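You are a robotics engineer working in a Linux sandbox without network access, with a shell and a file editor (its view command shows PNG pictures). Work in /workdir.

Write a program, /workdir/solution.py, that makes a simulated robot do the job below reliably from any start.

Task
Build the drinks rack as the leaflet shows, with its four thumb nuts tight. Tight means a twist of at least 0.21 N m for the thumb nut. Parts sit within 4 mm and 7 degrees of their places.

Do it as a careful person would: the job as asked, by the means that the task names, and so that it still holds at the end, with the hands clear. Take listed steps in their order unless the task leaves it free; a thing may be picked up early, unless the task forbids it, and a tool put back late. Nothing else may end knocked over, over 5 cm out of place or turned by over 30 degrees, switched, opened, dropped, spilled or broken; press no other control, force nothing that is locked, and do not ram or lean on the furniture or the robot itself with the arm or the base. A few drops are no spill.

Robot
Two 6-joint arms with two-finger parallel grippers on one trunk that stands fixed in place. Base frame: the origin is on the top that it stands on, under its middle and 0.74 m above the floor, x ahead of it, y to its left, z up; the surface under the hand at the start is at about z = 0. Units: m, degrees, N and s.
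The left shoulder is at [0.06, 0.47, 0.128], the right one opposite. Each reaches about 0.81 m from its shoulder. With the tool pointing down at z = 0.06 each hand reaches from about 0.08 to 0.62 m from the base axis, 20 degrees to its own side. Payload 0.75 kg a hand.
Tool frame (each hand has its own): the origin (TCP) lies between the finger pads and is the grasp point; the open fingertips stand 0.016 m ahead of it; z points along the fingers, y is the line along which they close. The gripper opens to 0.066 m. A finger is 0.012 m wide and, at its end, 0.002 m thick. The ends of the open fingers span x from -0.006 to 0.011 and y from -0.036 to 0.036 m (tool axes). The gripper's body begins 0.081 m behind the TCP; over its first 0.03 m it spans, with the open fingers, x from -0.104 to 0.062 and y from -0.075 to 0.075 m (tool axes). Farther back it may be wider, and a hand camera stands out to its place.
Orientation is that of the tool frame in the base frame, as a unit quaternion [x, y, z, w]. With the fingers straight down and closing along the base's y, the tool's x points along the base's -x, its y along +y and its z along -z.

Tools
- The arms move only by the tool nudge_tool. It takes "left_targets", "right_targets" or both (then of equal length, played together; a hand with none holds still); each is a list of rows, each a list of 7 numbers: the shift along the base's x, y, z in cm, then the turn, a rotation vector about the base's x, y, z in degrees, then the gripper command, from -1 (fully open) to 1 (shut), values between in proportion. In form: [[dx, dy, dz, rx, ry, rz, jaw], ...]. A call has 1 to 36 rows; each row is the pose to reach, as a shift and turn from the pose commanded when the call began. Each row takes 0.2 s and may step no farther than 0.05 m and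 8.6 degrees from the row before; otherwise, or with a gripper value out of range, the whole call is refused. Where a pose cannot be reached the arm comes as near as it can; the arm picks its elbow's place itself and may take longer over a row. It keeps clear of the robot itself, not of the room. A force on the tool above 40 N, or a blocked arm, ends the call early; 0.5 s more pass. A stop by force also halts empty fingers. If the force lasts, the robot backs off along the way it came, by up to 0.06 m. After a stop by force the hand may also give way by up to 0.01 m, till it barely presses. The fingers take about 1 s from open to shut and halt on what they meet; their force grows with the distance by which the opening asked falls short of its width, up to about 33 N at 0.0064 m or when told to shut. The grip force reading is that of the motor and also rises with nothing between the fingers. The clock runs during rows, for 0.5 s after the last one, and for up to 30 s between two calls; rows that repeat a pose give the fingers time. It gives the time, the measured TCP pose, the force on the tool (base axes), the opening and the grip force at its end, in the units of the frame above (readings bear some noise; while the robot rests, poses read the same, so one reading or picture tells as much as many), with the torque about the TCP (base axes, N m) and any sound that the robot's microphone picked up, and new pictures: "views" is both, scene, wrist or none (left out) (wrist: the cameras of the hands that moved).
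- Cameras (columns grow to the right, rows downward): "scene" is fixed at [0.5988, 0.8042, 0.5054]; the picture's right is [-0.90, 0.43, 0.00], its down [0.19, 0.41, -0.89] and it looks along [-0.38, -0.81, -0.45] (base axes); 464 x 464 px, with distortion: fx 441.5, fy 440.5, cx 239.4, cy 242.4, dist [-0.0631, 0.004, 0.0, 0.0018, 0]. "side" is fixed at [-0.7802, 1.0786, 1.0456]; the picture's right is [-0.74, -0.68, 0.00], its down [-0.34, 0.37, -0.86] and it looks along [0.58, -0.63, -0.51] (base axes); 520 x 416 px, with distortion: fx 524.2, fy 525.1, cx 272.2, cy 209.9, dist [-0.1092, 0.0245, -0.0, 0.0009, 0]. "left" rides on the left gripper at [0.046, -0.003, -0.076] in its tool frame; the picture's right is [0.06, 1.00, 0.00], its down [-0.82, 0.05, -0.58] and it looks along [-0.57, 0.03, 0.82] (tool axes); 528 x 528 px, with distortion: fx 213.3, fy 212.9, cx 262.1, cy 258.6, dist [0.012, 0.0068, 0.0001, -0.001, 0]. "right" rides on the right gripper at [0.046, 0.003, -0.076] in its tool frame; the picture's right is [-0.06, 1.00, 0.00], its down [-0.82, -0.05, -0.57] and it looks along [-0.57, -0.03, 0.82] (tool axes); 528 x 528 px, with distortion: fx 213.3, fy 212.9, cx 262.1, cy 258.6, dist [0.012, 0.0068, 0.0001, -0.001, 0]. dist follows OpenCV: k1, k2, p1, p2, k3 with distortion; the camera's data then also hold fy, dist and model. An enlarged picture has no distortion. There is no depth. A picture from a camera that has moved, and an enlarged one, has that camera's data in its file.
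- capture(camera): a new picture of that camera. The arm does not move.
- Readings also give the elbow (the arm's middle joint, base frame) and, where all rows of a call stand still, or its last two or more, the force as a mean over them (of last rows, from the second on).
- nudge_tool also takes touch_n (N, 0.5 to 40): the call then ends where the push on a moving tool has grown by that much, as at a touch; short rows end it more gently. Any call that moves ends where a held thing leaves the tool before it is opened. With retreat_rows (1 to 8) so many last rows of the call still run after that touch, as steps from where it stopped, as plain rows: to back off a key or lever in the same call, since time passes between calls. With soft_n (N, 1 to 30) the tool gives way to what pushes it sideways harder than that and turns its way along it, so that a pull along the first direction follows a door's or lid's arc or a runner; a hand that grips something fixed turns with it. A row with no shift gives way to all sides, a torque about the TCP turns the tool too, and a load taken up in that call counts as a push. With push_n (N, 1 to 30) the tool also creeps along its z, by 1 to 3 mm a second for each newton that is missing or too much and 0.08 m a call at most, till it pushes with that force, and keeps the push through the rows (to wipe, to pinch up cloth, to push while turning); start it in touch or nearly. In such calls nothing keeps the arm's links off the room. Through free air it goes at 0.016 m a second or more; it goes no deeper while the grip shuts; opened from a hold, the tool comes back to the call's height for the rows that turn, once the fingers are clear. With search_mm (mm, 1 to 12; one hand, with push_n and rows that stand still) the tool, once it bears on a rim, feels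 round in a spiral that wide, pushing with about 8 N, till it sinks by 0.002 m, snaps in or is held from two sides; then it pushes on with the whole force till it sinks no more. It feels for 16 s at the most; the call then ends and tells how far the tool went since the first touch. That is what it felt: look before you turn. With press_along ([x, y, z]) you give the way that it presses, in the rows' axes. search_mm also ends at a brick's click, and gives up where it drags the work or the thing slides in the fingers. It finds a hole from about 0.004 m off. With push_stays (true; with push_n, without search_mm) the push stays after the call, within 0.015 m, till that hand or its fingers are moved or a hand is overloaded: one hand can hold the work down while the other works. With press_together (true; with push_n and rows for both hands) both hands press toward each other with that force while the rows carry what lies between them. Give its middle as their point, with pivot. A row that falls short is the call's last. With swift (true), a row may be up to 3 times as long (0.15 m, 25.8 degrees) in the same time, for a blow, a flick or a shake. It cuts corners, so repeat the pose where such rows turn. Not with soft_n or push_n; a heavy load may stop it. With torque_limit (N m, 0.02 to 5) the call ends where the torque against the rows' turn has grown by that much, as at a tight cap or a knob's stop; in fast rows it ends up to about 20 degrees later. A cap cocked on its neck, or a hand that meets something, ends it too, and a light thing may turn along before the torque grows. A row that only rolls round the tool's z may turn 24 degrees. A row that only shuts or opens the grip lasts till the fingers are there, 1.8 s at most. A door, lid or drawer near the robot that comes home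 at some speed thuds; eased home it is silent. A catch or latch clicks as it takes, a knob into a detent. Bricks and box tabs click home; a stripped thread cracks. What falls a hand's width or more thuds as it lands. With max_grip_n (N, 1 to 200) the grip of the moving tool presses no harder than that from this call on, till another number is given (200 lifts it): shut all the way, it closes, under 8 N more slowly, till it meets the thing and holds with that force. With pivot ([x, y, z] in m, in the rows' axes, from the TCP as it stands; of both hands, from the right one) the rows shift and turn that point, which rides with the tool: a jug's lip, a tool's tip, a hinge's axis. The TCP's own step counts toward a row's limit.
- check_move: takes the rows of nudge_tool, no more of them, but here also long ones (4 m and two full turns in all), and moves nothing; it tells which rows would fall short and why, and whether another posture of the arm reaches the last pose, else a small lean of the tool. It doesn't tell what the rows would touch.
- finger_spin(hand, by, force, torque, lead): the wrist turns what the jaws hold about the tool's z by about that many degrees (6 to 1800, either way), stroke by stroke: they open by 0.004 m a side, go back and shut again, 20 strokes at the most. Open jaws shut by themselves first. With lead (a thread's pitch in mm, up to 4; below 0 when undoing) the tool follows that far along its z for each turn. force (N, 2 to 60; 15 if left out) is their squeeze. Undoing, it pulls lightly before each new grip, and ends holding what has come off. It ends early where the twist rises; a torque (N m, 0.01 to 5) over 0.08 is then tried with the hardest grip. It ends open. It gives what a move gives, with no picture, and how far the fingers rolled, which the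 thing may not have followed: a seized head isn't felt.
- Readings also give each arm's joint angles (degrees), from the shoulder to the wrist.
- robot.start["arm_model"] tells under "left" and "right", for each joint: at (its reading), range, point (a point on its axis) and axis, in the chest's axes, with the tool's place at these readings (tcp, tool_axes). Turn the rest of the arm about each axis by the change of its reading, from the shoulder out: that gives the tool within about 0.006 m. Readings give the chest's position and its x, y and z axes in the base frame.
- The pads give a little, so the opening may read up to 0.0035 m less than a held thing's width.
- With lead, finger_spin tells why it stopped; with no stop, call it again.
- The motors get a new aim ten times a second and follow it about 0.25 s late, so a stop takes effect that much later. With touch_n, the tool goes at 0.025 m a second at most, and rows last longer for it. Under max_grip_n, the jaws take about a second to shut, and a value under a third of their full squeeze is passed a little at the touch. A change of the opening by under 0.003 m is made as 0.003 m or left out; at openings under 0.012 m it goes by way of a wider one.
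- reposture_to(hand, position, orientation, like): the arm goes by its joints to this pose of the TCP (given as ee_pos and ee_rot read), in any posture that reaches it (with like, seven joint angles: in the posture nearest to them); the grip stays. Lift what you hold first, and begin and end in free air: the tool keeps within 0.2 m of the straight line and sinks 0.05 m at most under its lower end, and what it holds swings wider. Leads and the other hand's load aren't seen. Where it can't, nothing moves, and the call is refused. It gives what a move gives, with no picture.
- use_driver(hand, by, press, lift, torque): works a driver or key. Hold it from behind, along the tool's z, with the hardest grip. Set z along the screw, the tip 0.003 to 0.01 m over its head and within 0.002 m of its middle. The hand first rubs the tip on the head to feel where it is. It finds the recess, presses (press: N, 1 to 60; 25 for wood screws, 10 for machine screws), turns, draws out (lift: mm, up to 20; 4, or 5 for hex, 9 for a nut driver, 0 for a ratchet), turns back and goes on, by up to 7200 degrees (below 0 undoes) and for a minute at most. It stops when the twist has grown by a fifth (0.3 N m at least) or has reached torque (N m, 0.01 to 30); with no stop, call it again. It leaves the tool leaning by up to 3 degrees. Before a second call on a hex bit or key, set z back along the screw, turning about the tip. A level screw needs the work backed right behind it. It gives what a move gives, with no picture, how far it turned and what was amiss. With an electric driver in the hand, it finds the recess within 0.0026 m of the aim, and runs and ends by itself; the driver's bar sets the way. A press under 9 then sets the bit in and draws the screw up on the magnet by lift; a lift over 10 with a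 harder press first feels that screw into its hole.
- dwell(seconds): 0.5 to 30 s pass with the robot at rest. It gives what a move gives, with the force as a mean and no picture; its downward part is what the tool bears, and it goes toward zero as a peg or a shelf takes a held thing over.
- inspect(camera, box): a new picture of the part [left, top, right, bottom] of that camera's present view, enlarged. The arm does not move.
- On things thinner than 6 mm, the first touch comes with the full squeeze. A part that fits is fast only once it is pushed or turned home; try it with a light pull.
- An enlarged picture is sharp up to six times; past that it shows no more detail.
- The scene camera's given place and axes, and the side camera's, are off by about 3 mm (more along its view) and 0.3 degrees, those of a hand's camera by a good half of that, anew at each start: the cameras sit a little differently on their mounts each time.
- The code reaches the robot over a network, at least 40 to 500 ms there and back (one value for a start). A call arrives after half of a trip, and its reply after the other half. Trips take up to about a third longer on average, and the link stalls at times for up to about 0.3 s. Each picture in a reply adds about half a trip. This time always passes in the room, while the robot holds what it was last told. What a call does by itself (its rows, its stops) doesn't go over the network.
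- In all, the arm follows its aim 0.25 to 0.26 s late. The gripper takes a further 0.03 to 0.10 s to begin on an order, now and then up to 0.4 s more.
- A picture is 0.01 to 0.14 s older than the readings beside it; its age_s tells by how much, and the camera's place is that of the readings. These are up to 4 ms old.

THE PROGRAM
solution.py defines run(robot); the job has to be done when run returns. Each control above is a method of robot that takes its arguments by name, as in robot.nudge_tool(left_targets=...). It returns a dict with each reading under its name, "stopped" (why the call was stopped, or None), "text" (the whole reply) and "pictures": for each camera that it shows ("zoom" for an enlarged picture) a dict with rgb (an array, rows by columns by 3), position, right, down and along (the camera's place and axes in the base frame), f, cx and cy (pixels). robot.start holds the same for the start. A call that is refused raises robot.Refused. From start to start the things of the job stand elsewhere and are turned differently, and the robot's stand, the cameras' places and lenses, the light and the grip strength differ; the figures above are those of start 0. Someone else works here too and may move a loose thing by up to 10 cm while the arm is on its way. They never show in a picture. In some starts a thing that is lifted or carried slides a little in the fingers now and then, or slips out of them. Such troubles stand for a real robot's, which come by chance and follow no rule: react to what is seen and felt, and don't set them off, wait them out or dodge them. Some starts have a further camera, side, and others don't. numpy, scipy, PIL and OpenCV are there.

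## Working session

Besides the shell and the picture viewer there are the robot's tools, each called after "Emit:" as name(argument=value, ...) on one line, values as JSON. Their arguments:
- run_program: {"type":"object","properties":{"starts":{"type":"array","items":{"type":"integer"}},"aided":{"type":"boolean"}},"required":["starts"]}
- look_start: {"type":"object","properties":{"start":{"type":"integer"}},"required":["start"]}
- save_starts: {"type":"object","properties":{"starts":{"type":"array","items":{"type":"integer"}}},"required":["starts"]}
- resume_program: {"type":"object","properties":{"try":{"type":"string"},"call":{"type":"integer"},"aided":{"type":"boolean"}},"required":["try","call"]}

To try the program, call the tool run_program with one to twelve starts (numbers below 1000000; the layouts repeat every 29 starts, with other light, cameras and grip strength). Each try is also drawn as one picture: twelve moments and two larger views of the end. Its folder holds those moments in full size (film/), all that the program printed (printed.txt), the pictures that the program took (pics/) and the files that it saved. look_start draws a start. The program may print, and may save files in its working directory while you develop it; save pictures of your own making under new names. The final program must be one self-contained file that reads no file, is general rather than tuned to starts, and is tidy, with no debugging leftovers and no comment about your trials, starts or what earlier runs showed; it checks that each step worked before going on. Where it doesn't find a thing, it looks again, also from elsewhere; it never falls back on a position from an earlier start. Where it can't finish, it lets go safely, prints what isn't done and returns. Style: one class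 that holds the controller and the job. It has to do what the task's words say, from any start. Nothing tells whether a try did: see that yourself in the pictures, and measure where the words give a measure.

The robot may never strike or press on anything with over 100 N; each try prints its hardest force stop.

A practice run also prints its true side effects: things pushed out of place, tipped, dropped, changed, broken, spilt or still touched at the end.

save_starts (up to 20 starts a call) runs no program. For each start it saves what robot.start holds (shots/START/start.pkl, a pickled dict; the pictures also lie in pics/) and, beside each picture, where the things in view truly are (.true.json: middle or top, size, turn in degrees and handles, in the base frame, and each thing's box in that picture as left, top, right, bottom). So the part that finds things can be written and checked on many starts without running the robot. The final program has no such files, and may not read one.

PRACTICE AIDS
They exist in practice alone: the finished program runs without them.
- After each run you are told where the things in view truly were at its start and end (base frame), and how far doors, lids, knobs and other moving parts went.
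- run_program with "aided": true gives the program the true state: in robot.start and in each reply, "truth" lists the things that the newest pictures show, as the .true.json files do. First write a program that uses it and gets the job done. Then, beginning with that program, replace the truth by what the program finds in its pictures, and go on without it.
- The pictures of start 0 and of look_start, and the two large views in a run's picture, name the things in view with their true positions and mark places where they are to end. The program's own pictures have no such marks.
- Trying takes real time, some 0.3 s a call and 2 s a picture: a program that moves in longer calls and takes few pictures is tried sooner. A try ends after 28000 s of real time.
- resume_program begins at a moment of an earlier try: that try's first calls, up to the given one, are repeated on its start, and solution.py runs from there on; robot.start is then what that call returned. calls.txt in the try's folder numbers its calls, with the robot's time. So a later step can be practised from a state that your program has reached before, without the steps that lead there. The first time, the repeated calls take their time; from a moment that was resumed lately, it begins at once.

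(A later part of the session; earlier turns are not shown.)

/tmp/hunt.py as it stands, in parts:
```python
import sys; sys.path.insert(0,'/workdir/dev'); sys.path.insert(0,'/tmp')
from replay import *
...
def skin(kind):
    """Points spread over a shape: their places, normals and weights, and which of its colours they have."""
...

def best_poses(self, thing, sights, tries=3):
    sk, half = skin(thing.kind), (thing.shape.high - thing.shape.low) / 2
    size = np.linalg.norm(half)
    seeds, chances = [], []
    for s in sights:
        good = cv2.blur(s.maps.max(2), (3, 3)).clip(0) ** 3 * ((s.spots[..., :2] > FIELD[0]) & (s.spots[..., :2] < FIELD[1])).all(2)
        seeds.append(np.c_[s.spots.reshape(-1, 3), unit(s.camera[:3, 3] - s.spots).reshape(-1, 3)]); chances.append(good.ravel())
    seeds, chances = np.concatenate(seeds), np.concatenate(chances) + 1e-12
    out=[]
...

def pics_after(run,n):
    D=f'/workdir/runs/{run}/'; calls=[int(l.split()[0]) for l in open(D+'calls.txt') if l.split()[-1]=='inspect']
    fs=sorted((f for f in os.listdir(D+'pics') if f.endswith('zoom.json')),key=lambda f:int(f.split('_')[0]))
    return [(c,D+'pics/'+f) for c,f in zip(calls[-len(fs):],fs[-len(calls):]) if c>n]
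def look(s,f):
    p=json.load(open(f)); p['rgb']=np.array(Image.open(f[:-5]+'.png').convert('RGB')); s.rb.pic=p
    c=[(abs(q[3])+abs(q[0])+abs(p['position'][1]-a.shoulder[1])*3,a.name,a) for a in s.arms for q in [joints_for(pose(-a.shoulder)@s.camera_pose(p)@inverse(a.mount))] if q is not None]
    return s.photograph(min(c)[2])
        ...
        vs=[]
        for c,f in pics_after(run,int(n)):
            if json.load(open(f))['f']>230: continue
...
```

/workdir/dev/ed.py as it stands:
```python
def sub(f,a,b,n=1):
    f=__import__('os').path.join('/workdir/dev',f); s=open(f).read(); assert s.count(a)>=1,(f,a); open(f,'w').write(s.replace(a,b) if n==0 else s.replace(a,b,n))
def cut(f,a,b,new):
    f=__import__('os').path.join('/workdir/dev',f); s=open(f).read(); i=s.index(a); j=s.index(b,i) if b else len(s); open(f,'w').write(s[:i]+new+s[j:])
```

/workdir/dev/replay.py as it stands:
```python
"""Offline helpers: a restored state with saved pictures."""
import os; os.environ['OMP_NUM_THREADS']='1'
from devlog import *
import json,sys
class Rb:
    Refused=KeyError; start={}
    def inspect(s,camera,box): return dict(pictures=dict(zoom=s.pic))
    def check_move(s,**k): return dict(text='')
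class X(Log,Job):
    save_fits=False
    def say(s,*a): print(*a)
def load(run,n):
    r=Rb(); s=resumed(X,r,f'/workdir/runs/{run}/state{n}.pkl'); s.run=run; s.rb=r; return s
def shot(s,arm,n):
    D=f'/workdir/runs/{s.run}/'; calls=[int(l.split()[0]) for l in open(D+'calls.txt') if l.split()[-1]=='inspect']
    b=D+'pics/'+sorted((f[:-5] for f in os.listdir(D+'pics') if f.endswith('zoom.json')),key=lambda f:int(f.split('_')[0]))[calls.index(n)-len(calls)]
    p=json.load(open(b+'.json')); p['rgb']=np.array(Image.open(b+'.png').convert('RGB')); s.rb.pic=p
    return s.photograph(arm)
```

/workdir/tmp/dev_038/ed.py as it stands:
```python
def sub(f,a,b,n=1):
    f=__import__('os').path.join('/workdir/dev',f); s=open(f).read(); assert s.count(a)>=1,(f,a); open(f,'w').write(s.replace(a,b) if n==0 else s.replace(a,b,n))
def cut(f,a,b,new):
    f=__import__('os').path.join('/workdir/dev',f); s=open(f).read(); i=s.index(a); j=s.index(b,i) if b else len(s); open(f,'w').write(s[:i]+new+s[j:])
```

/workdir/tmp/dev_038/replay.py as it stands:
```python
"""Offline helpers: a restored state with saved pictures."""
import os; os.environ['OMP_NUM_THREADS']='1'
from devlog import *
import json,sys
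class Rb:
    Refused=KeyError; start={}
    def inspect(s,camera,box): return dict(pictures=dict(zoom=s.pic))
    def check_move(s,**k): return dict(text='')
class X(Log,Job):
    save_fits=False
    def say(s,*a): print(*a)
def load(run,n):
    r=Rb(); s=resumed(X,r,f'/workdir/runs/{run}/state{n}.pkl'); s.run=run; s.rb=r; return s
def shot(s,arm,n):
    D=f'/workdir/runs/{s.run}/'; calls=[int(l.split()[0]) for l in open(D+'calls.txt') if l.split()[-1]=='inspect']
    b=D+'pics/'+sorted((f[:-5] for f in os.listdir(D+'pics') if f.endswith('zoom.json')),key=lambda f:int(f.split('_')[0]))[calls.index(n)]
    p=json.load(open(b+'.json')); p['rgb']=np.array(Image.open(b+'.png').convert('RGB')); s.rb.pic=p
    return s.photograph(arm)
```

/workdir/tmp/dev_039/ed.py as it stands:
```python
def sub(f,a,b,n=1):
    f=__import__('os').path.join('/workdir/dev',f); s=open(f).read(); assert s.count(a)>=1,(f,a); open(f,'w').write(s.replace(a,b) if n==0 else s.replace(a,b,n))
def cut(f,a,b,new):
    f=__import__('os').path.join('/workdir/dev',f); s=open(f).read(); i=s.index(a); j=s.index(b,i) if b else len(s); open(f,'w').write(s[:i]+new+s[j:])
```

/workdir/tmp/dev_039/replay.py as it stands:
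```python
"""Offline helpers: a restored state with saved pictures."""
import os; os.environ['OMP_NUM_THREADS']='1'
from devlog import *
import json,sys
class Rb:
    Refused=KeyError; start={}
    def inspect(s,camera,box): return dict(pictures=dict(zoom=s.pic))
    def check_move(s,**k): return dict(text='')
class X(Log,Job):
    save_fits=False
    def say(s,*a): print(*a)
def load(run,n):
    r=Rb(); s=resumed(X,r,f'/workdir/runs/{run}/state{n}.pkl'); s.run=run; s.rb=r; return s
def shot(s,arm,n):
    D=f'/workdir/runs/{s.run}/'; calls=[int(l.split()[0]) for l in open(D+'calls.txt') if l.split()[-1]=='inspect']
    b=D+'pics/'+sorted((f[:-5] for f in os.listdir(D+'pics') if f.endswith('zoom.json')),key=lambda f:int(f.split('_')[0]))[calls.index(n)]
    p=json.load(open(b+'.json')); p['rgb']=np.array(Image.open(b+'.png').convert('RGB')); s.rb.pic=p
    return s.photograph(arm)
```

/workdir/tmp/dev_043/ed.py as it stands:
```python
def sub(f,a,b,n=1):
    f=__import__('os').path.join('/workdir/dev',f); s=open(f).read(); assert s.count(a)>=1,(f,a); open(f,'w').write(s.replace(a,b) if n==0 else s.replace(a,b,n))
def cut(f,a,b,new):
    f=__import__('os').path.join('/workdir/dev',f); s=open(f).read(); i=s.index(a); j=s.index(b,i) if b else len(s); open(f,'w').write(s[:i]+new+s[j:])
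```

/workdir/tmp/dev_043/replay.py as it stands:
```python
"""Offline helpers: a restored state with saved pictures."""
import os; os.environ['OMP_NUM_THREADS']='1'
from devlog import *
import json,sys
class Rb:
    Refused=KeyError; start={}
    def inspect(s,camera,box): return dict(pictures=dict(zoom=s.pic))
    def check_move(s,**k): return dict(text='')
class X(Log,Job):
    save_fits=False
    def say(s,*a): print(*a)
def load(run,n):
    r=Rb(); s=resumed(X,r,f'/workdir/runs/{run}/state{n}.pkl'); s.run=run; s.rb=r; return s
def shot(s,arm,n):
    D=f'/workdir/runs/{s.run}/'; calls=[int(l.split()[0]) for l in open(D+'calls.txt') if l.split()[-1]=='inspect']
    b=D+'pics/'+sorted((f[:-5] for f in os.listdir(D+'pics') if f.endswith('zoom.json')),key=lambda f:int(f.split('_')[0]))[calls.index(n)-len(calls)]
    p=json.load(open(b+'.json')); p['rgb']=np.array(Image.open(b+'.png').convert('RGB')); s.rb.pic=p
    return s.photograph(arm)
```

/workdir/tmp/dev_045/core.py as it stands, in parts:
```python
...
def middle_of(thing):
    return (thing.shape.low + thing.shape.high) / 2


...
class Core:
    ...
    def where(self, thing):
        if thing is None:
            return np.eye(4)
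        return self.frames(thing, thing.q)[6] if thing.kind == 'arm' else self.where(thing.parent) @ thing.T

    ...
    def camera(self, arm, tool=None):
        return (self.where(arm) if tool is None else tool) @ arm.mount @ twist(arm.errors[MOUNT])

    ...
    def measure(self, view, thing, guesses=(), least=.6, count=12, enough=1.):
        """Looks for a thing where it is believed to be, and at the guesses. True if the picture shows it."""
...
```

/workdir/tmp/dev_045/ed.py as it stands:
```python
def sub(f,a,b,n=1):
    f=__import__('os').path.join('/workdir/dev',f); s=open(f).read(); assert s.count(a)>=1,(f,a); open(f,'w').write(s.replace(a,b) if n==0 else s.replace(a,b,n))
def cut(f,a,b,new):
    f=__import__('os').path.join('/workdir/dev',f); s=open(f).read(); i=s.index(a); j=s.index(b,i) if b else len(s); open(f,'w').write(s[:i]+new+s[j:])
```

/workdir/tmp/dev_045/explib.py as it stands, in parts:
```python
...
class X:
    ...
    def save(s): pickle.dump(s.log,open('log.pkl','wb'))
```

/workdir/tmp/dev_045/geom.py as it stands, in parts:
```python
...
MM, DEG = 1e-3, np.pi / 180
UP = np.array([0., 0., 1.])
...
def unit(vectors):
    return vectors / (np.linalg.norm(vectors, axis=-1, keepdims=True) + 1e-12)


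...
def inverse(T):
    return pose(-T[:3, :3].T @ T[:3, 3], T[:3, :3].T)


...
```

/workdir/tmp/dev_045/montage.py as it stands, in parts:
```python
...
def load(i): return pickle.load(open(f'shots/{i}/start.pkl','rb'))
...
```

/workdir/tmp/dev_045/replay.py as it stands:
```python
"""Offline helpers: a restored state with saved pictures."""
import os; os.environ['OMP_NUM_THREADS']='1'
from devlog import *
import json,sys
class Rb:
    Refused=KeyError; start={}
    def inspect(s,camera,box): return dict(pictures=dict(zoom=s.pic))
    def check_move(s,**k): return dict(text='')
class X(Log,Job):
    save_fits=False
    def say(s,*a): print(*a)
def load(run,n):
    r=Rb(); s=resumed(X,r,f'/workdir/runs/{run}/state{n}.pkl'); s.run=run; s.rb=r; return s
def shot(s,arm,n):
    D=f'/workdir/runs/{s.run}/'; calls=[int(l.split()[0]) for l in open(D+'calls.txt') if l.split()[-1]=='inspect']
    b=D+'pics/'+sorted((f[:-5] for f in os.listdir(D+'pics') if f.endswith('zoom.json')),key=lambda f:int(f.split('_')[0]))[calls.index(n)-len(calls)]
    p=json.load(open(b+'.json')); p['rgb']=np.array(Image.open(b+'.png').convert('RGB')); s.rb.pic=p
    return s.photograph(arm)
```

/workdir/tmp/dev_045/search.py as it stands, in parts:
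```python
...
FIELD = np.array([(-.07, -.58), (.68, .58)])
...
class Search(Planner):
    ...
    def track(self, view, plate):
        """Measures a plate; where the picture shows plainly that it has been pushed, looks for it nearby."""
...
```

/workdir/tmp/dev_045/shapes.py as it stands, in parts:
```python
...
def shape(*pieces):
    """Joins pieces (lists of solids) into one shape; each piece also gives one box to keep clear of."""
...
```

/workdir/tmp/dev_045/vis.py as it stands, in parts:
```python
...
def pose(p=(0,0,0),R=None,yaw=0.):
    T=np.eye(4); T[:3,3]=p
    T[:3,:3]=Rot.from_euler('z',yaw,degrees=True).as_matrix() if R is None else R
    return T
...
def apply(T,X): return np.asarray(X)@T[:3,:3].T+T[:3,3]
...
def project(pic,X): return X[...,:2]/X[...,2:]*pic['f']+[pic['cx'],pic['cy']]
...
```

View /workdir/tmp/t.png

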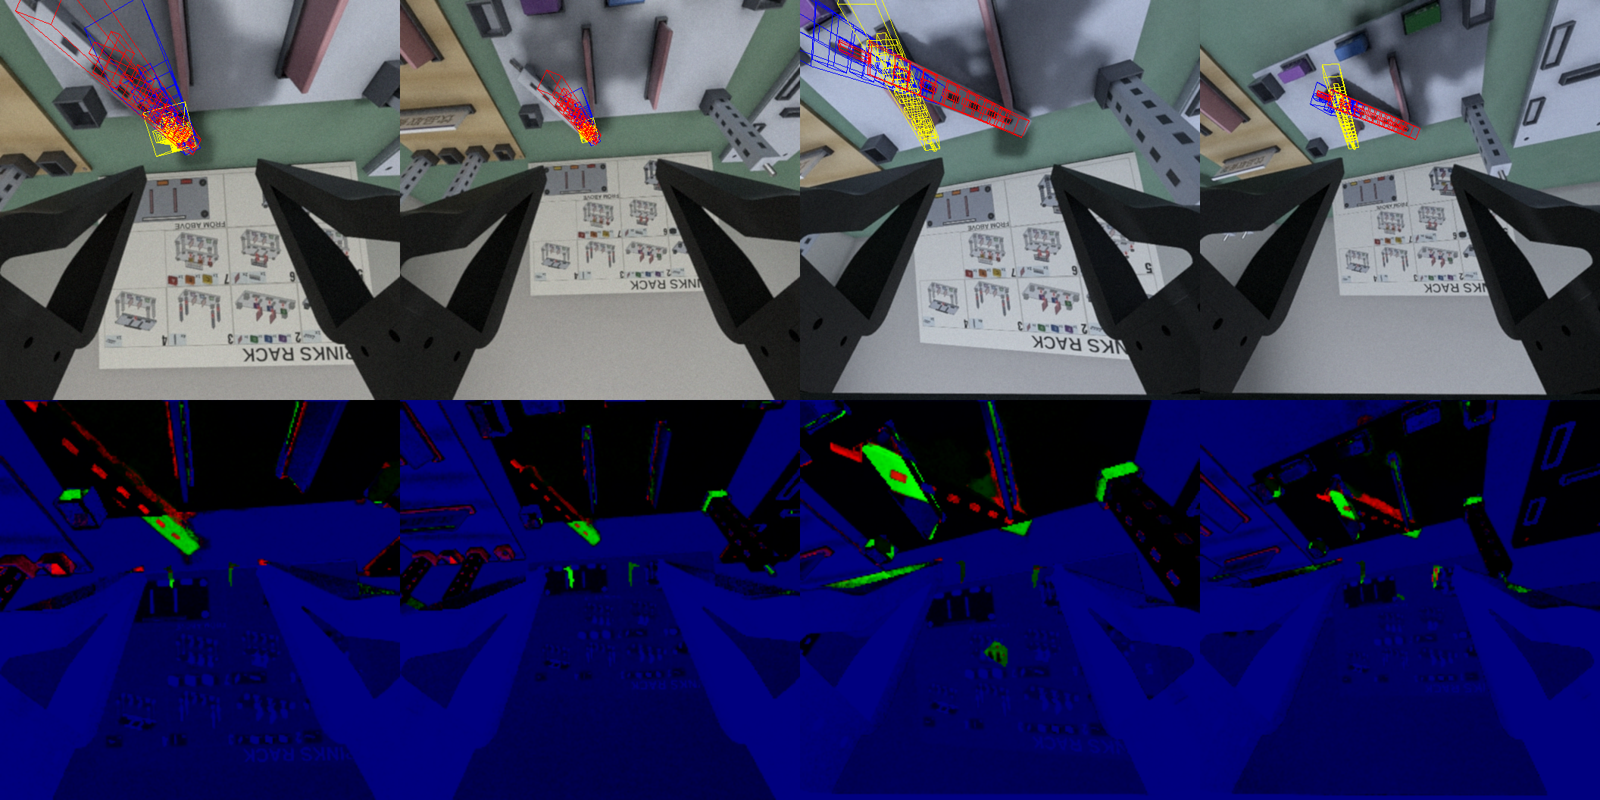

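```bash
cd /workdir; cat > /tmp/e2.py <<'EOF'
import sys; sys.path.insert(0,'/workdir/dev')
from ed import *
f='/tmp/hunt.py'
cut(f,"def best_poses","def pics_after",'''def support(sight, kind, places, axes, slack):
    sk, to_camera = skin(kind), inverse(sight.camera)
    middles, R = np.float32(apply(to_camera, places)), np.float32(to_camera[:3, :3] @ axes).transpose(0, 2, 1)
    points, usual = sk.points @ R + middles[:, None], np.median(middles[:, 2].clip(.1))
    z = points[..., 2].clip(.03)
    columns, rows = (np.clip(points[..., k] / z * np.float32(sight.f) + np.float32(sight.centre[k] + 1.5), 0, len(sight.depth) + 1).astype(int) for k in (0, 1))
    radius = slack * sight.f / usual
    maps = cv2.GaussianBlur(cv2.dilate(sight.maps, np.ones((int(radius) * 2 + 1,) * 2)), (0, 0), .3 + radius / 2).reshape(sight.maps.shape)
    shown = np.pad(sight.depth, 1)[rows, columns] > z - .006
    area = np.maximum(-np.einsum('npi,npi->np', sk.normals @ R, points), 0) / z * np.minimum(usual / z, 1.2) ** 2
    return (np.pad(maps, ((1, 1), (1, 1), (0, 0)))[rows, columns, sk.group] * shown * area) @ sk.weights

def best_poses(self, thing, sights, tries=3):
    sk, half = skin(thing.kind), (thing.shape.high - thing.shape.low) / 2
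    size = np.linalg.norm(half)
    seeds, chances = [], []
    for s in sights:
        good = cv2.blur(s.maps.max(2), (3, 3)).clip(0) ** 3 * ((s.spots[..., :2] > FIELD[0]) & (s.spots[..., :2] < FIELD[1])).all(2)
        seeds.append(np.c_[s.spots.reshape(-1, 3), unit(s.camera[:3, 3] - s.spots).reshape(-1, 3)]); chances.append(good.ravel())
    seeds, chances = np.concatenate(seeds), np.concatenate(chances) + 1e-12
    out=[]
    for _ in range(tries):
        N=12000
        pick = seeds[self.random.choice(len(seeds), N, p=chances / chances.sum())]
        floor = 0.018
        axes = (Rotation.from_rotvec(np.outer(self.random.uniform(0, 2 * np.pi, N), UP)) * Rotation.from_rotvec(self.random.normal(size=(N, 3)) * .25)
                * Rotation.create_group('O')[self.random.integers(24, size=N)]).as_matrix()
        places = pick[:, :3] + pick[:, 3:] * self.random.uniform(0, .01+.4*size, (N, 1)) - np.einsum('nij,nj->ni', axes, sk.points[self.random.integers(len(sk.points), size=N)])
        brood=1
        for spread in .87 ** np.arange(20):
            places[:, 2] = np.maximum(places[:, 2], np.abs(axes[:, 2]) @ half)
            scores = np.mean([support(s, thing.kind, places, axes, SL * size * spread**1.5) for s in sights], 0)
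            scores -= np.maximum(places[:, 2] - np.abs(axes[:, 2]) @ half - floor - .03, 0)
            best = scores.reshape(-1, brood).argmax(1) + np.arange(0, len(scores), brood)
            best = best[np.argsort(-scores[best])[:int(300 * spread ** 1.5)]]
            T, score = pose(places[best[0]], axes[best[0]]) @ pose(-middle_of(thing)), scores[best[0]]
            brood = 3000 // len(best)
            best = np.repeat(best, brood)
            steps = self.random.normal(size=(len(best), 6)) * spread * self.random.uniform(0, 1, (len(best), 6)) ** 2
            steps[::brood] = 0
            places = places[best] + np.einsum('nij,nj->ni', axes[best], steps[:, :3] * (.3 * size + .5 * half))
            axes = axes[best] @ Rotation.from_rotvec(steps[:, 3:] * .4 * size / np.sqrt(size ** 2 - half ** 2).clip(.3*size)).as_matrix()
        out.append((score,T))
    return sorted(out,key=lambda e:-e[0])
SL=float(os.environ.get('SL',.05))
''')
EOF
python3 /tmp/e2.py; SL=.02 python3 /tmp/hunt.py 045_start10:372:post 045_start8:862:post;  python3 /tmp/hunt.py 045_start10:372:post 045_start8:862:post
```

```text
045_start10:372:post 3 7.0 [(0.087, array([ 410., -105.,   28.]), array([-0.77, -0.64, -0.05])), (0.084, array([ 410., -105.,   27.]), array([-0.77, -0.63, -0.04])), (0.078, array([ 411., -106.,   27.]), array([-0.8 , -0.59,  0.08]))]
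045_start8:862:post 3 8.5 [(0.08, array([385., -17.,  51.]), array([-0.74, -0.58,  0.34])), (0.068, array([380., -13.,  44.]), array([-0.61, -0.75,  0.26])), (0.043, array([380., -15.,  49.]), array([-0.69, -0.56,  0.45]))]
045_start10:372:post 3 7.7 [(0.086, array([ 410., -106.,   27.]), array([-0.78, -0.63, -0.03])), (0.084, array([ 410., -105.,   27.]), array([-0.77, -0.63, -0.05])), (0.079, array([ 411., -106.,   27.]), array([-0.8 , -0.59,  0.1 ]))]
045_start8:862:post 3 8.6 [(0.09, array([385., -17.,  49.]), array([-0.72, -0.64,  0.26])), (0.089, array([386., -18.,  48.]), array([-0.72, -0.65,  0.24])), (0.088, array([386., -17.,  46.]), array([-0.73, -0.62,  0.28]))]
```

```bash
cd /workdir; sed -i 's/        for c,f in pics_after(run,int(n)):/        for c,f in pics_after(run,int(n)):\n            if c>int(n)+int(os.environ.get("W",12)) and vs: break/' /tmp/hunt.py; W=40 python3 /tmp/hunt.py 045_start4:213:divider 045_start8:229:divider; cp tmp/t.png tmp/t1.png; python3 /tmp/hunt.py 045_start7:180:divider 045_start7:337:post 045_start1:441:post 045_start4:709:post 045_start3:102:blue
```

```text
045_start4:213:divider 3 4.3 [(0.193, array([ 276., -356.,   45.]), array([ 0.27,  0.93, -0.24])), (0.192, array([ 272., -354.,   43.]), array([ 0.31,  0.94, -0.14])), (0.192, array([ 266., -349.,   38.]), array([ 0.17,  0.97, -0.18]))]
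045_start8:229:divider 3 3.8 [(0.056, array([ 302., -413.,   32.]), array([-0.04,  0.31,  0.95])), (0.056, array([ 302., -413.,   33.]), array([-0.05,  0.33,  0.94])), (0.055, array([ 301., -413.,   33.]), array([-0.14,  0.32,  0.94]))]
045_start7:180:divider 2 2.7 [(0.02, array([453., -54.,  46.]), array([-0.69, -0.09, -0.72])), (0.02, array([463., -54.,  47.]), array([0.68, 0.07, 0.73])), (0.019, array([464., -54.,  48.]), array([0.69, 0.12, 0.71]))]
045_start7:337:post 2 5.5 [(0.119, array([441., -59.,  34.]), array([-0.9 , -0.37,  0.24])), (0.119, array([441., -58.,  35.]), array([-0.9 , -0.35,  0.26])), (0.117, array([448., -60.,  25.]), array([-0.9 , -0.4 ,  0.17]))]
045_start1:441:post 1 2.7 [(0.114, array([482.,  50.,  25.]), array([0.31, 0.94, 0.16])), (0.112, array([480.,  50.,  25.]), array([0.29, 0.94, 0.18])), (0.087, array([480.,  50.,  27.]), array([0.29, 0.94, 0.18]))]
045_start4:709:post 3 8.5 [(0.063, array([ 413., -348.,   43.]), array([ 0.01, -1.  ,  0.04])), (0.062, array([ 415., -350.,   43.]), array([ 0.02, -1.  ,  0.02])), (0.062, array([ 415., -348.,   45.]), array([ 0.05, -1.  , -0.04]))]
045_start3:102:blue 1 1.5 [(0.187, array([277., -85.,  43.]), array([-0.01,  0.88,  0.47])), (0.185, array([282., -81.,  32.]), array([0.  , 0.97, 0.26])), (0.181, array([282., -84.,  37.]), array([ 0.04, -0.93, -0.38]))]
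```

View /workdir/tmp/t1.png

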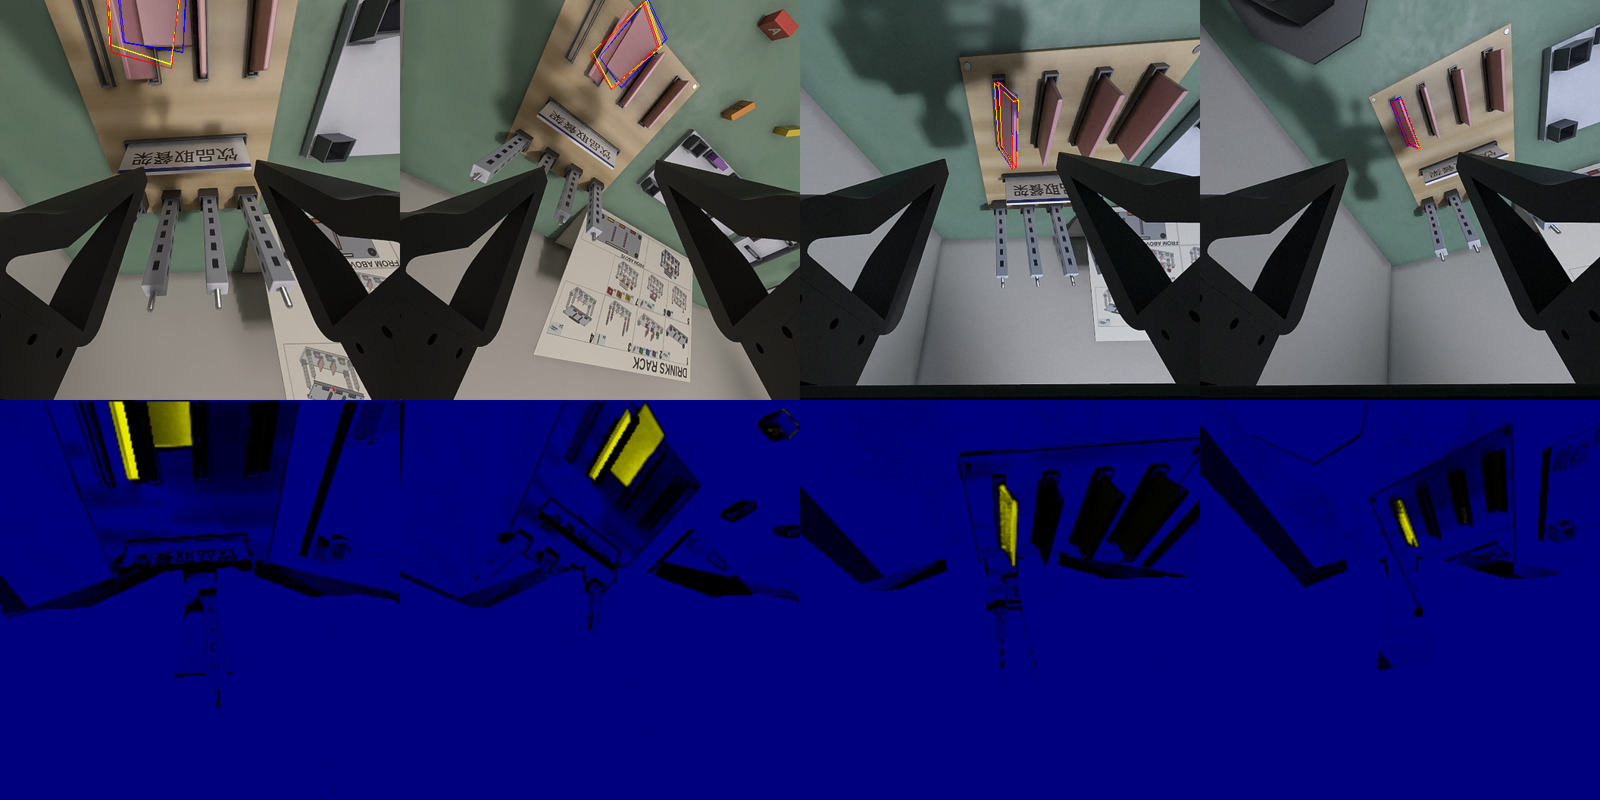

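```bash
cd /workdir; cat > /tmp/stripe.py <<'EOF'
import sys; sys.path.insert(0,'/tmp')
from hunt import *
run='044_start101'
sts=sorted(int(f.split('state')[-1][:-4]) for f in glob.glob(f'/workdir/runs/{run}/state*.pkl')); n=[k for k in sts if k>1196][0]
s=load(run,n); th=[t for t in s.everything if t.kind=='sign'][0]
ims=[]
for c,f in pics_after(run,1190):
    if c in (1195,):
        v=look(s,f); s.track(v,s.deck); s.measure(v,th)
        T=inverse(s.camera(v.arm))@s.where(th)
        y,z=np.meshgrid(np.arange(80,-80,-.2),np.arange(64,-4,-.2))
        px=project(v,apply(T,np.dstack([0*y-2.5,y,z])*MM)).astype(np.float32)
        rgb=cv2.remap(v.rgb,px[...,0],px[...,1],cv2.INTER_LINEAR); ims.append(rgb)
        for zz,row in list(zip(z[:,0],rgb[:,600:700].mean(1)))[::3][:24]: print(round(zz,1),row.round(0),end='; ')
Image.fromarray(np.concatenate(ims,0)).save('/workdir/tmp/t.png')
EOF
python3 /tmp/stripe.py | tail -1
```

```text
  pic236 right base score 0.25 n 1227 surprise 2.1 [  5.65  -1.14 -10.35  -0.08  -3.15   0.25] REJECTTraceback (most recent call last):
  File "/tmp/stripe.py", line 9, in <module>
    v=look(s,f); s.track(v,s.deck); s.measure(v,th)
                 ~~~~~~~^^^^^^^^^^
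  File "/workdir/dev/search.py", line 265, in track
    raise RuntimeError(f'the {plate.kind} is not where it was')
RuntimeError: the deck is not where it was
```

```bash
cd /workdir; sed -i 's/v=look(s,f); s.track/v=shot(s,s.left,c); s.track/' /tmp/stripe.py; python3 /tmp/stripe.py 2>&1| tail -1
```

```text
64.0 [48. 46. 46.]; 63.4 [44. 42. 42.]; 62.8 [40. 38. 38.]; 62.2 [36. 34. 35.]; 61.6 [25. 24. 24.]; 61.0 [22. 20. 22.]; 60.4 [21. 19. 21.]; 59.8 [20. 19. 20.]; 59.2 [19. 18. 20.]; 58.6 [20. 19. 21.]; 58.0 [21. 20. 22.]; 57.4 [23. 22. 24.]; 56.8 [27. 25. 28.]; 56.2 [30. 29. 31.]; 55.6 [33. 32. 35.]; 55.0 [36. 35. 38.]; 54.4 [37. 36. 39.]; 53.8 [36. 35. 39.]; 53.2 [36. 35. 39.]; 52.6 [37. 36. 40.]; 52.0 [38. 37. 41.]; 51.4 [39. 38. 42.]; 50.8 [41. 40. 44.]; 50.2 [42. 41. 45.]; 
```

```bash
cd /workdir; sed -i 's/rgb\[:,600:700\].mean(1)/rgb[:,60:160].mean(1)/' /tmp/stripe.py; python3 /tmp/stripe.py 2>&1| tail -1
```

```text
64.0 [127. 123. 120.]; 63.4 [142. 138. 135.]; 62.8 [166. 162. 160.]; 62.2 [184. 180. 178.]; 61.6 [215. 209. 209.]; 61.0 [217. 210. 211.]; 60.4 [219. 213. 215.]; 59.8 [190. 186. 201.]; 59.2 [ 75.  77. 116.]; 58.6 [ 42.  47. 101.]; 58.0 [ 42.  48. 104.]; 57.4 [ 43.  49. 106.]; 56.8 [ 45.  51. 106.]; 56.2 [ 48.  53. 107.]; 55.6 [ 51.  55. 108.]; 55.0 [ 53.  58. 109.]; 54.4 [ 58.  61. 104.]; 53.8 [119. 118. 141.]; 53.2 [153. 150. 159.]; 52.6 [151. 148. 154.]; 52.0 [152. 148. 155.]; 51.4 [152. 148. 155.]; 50.8 [152. 148. 155.]; 50.2 [152. 148. 155.]; 
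```

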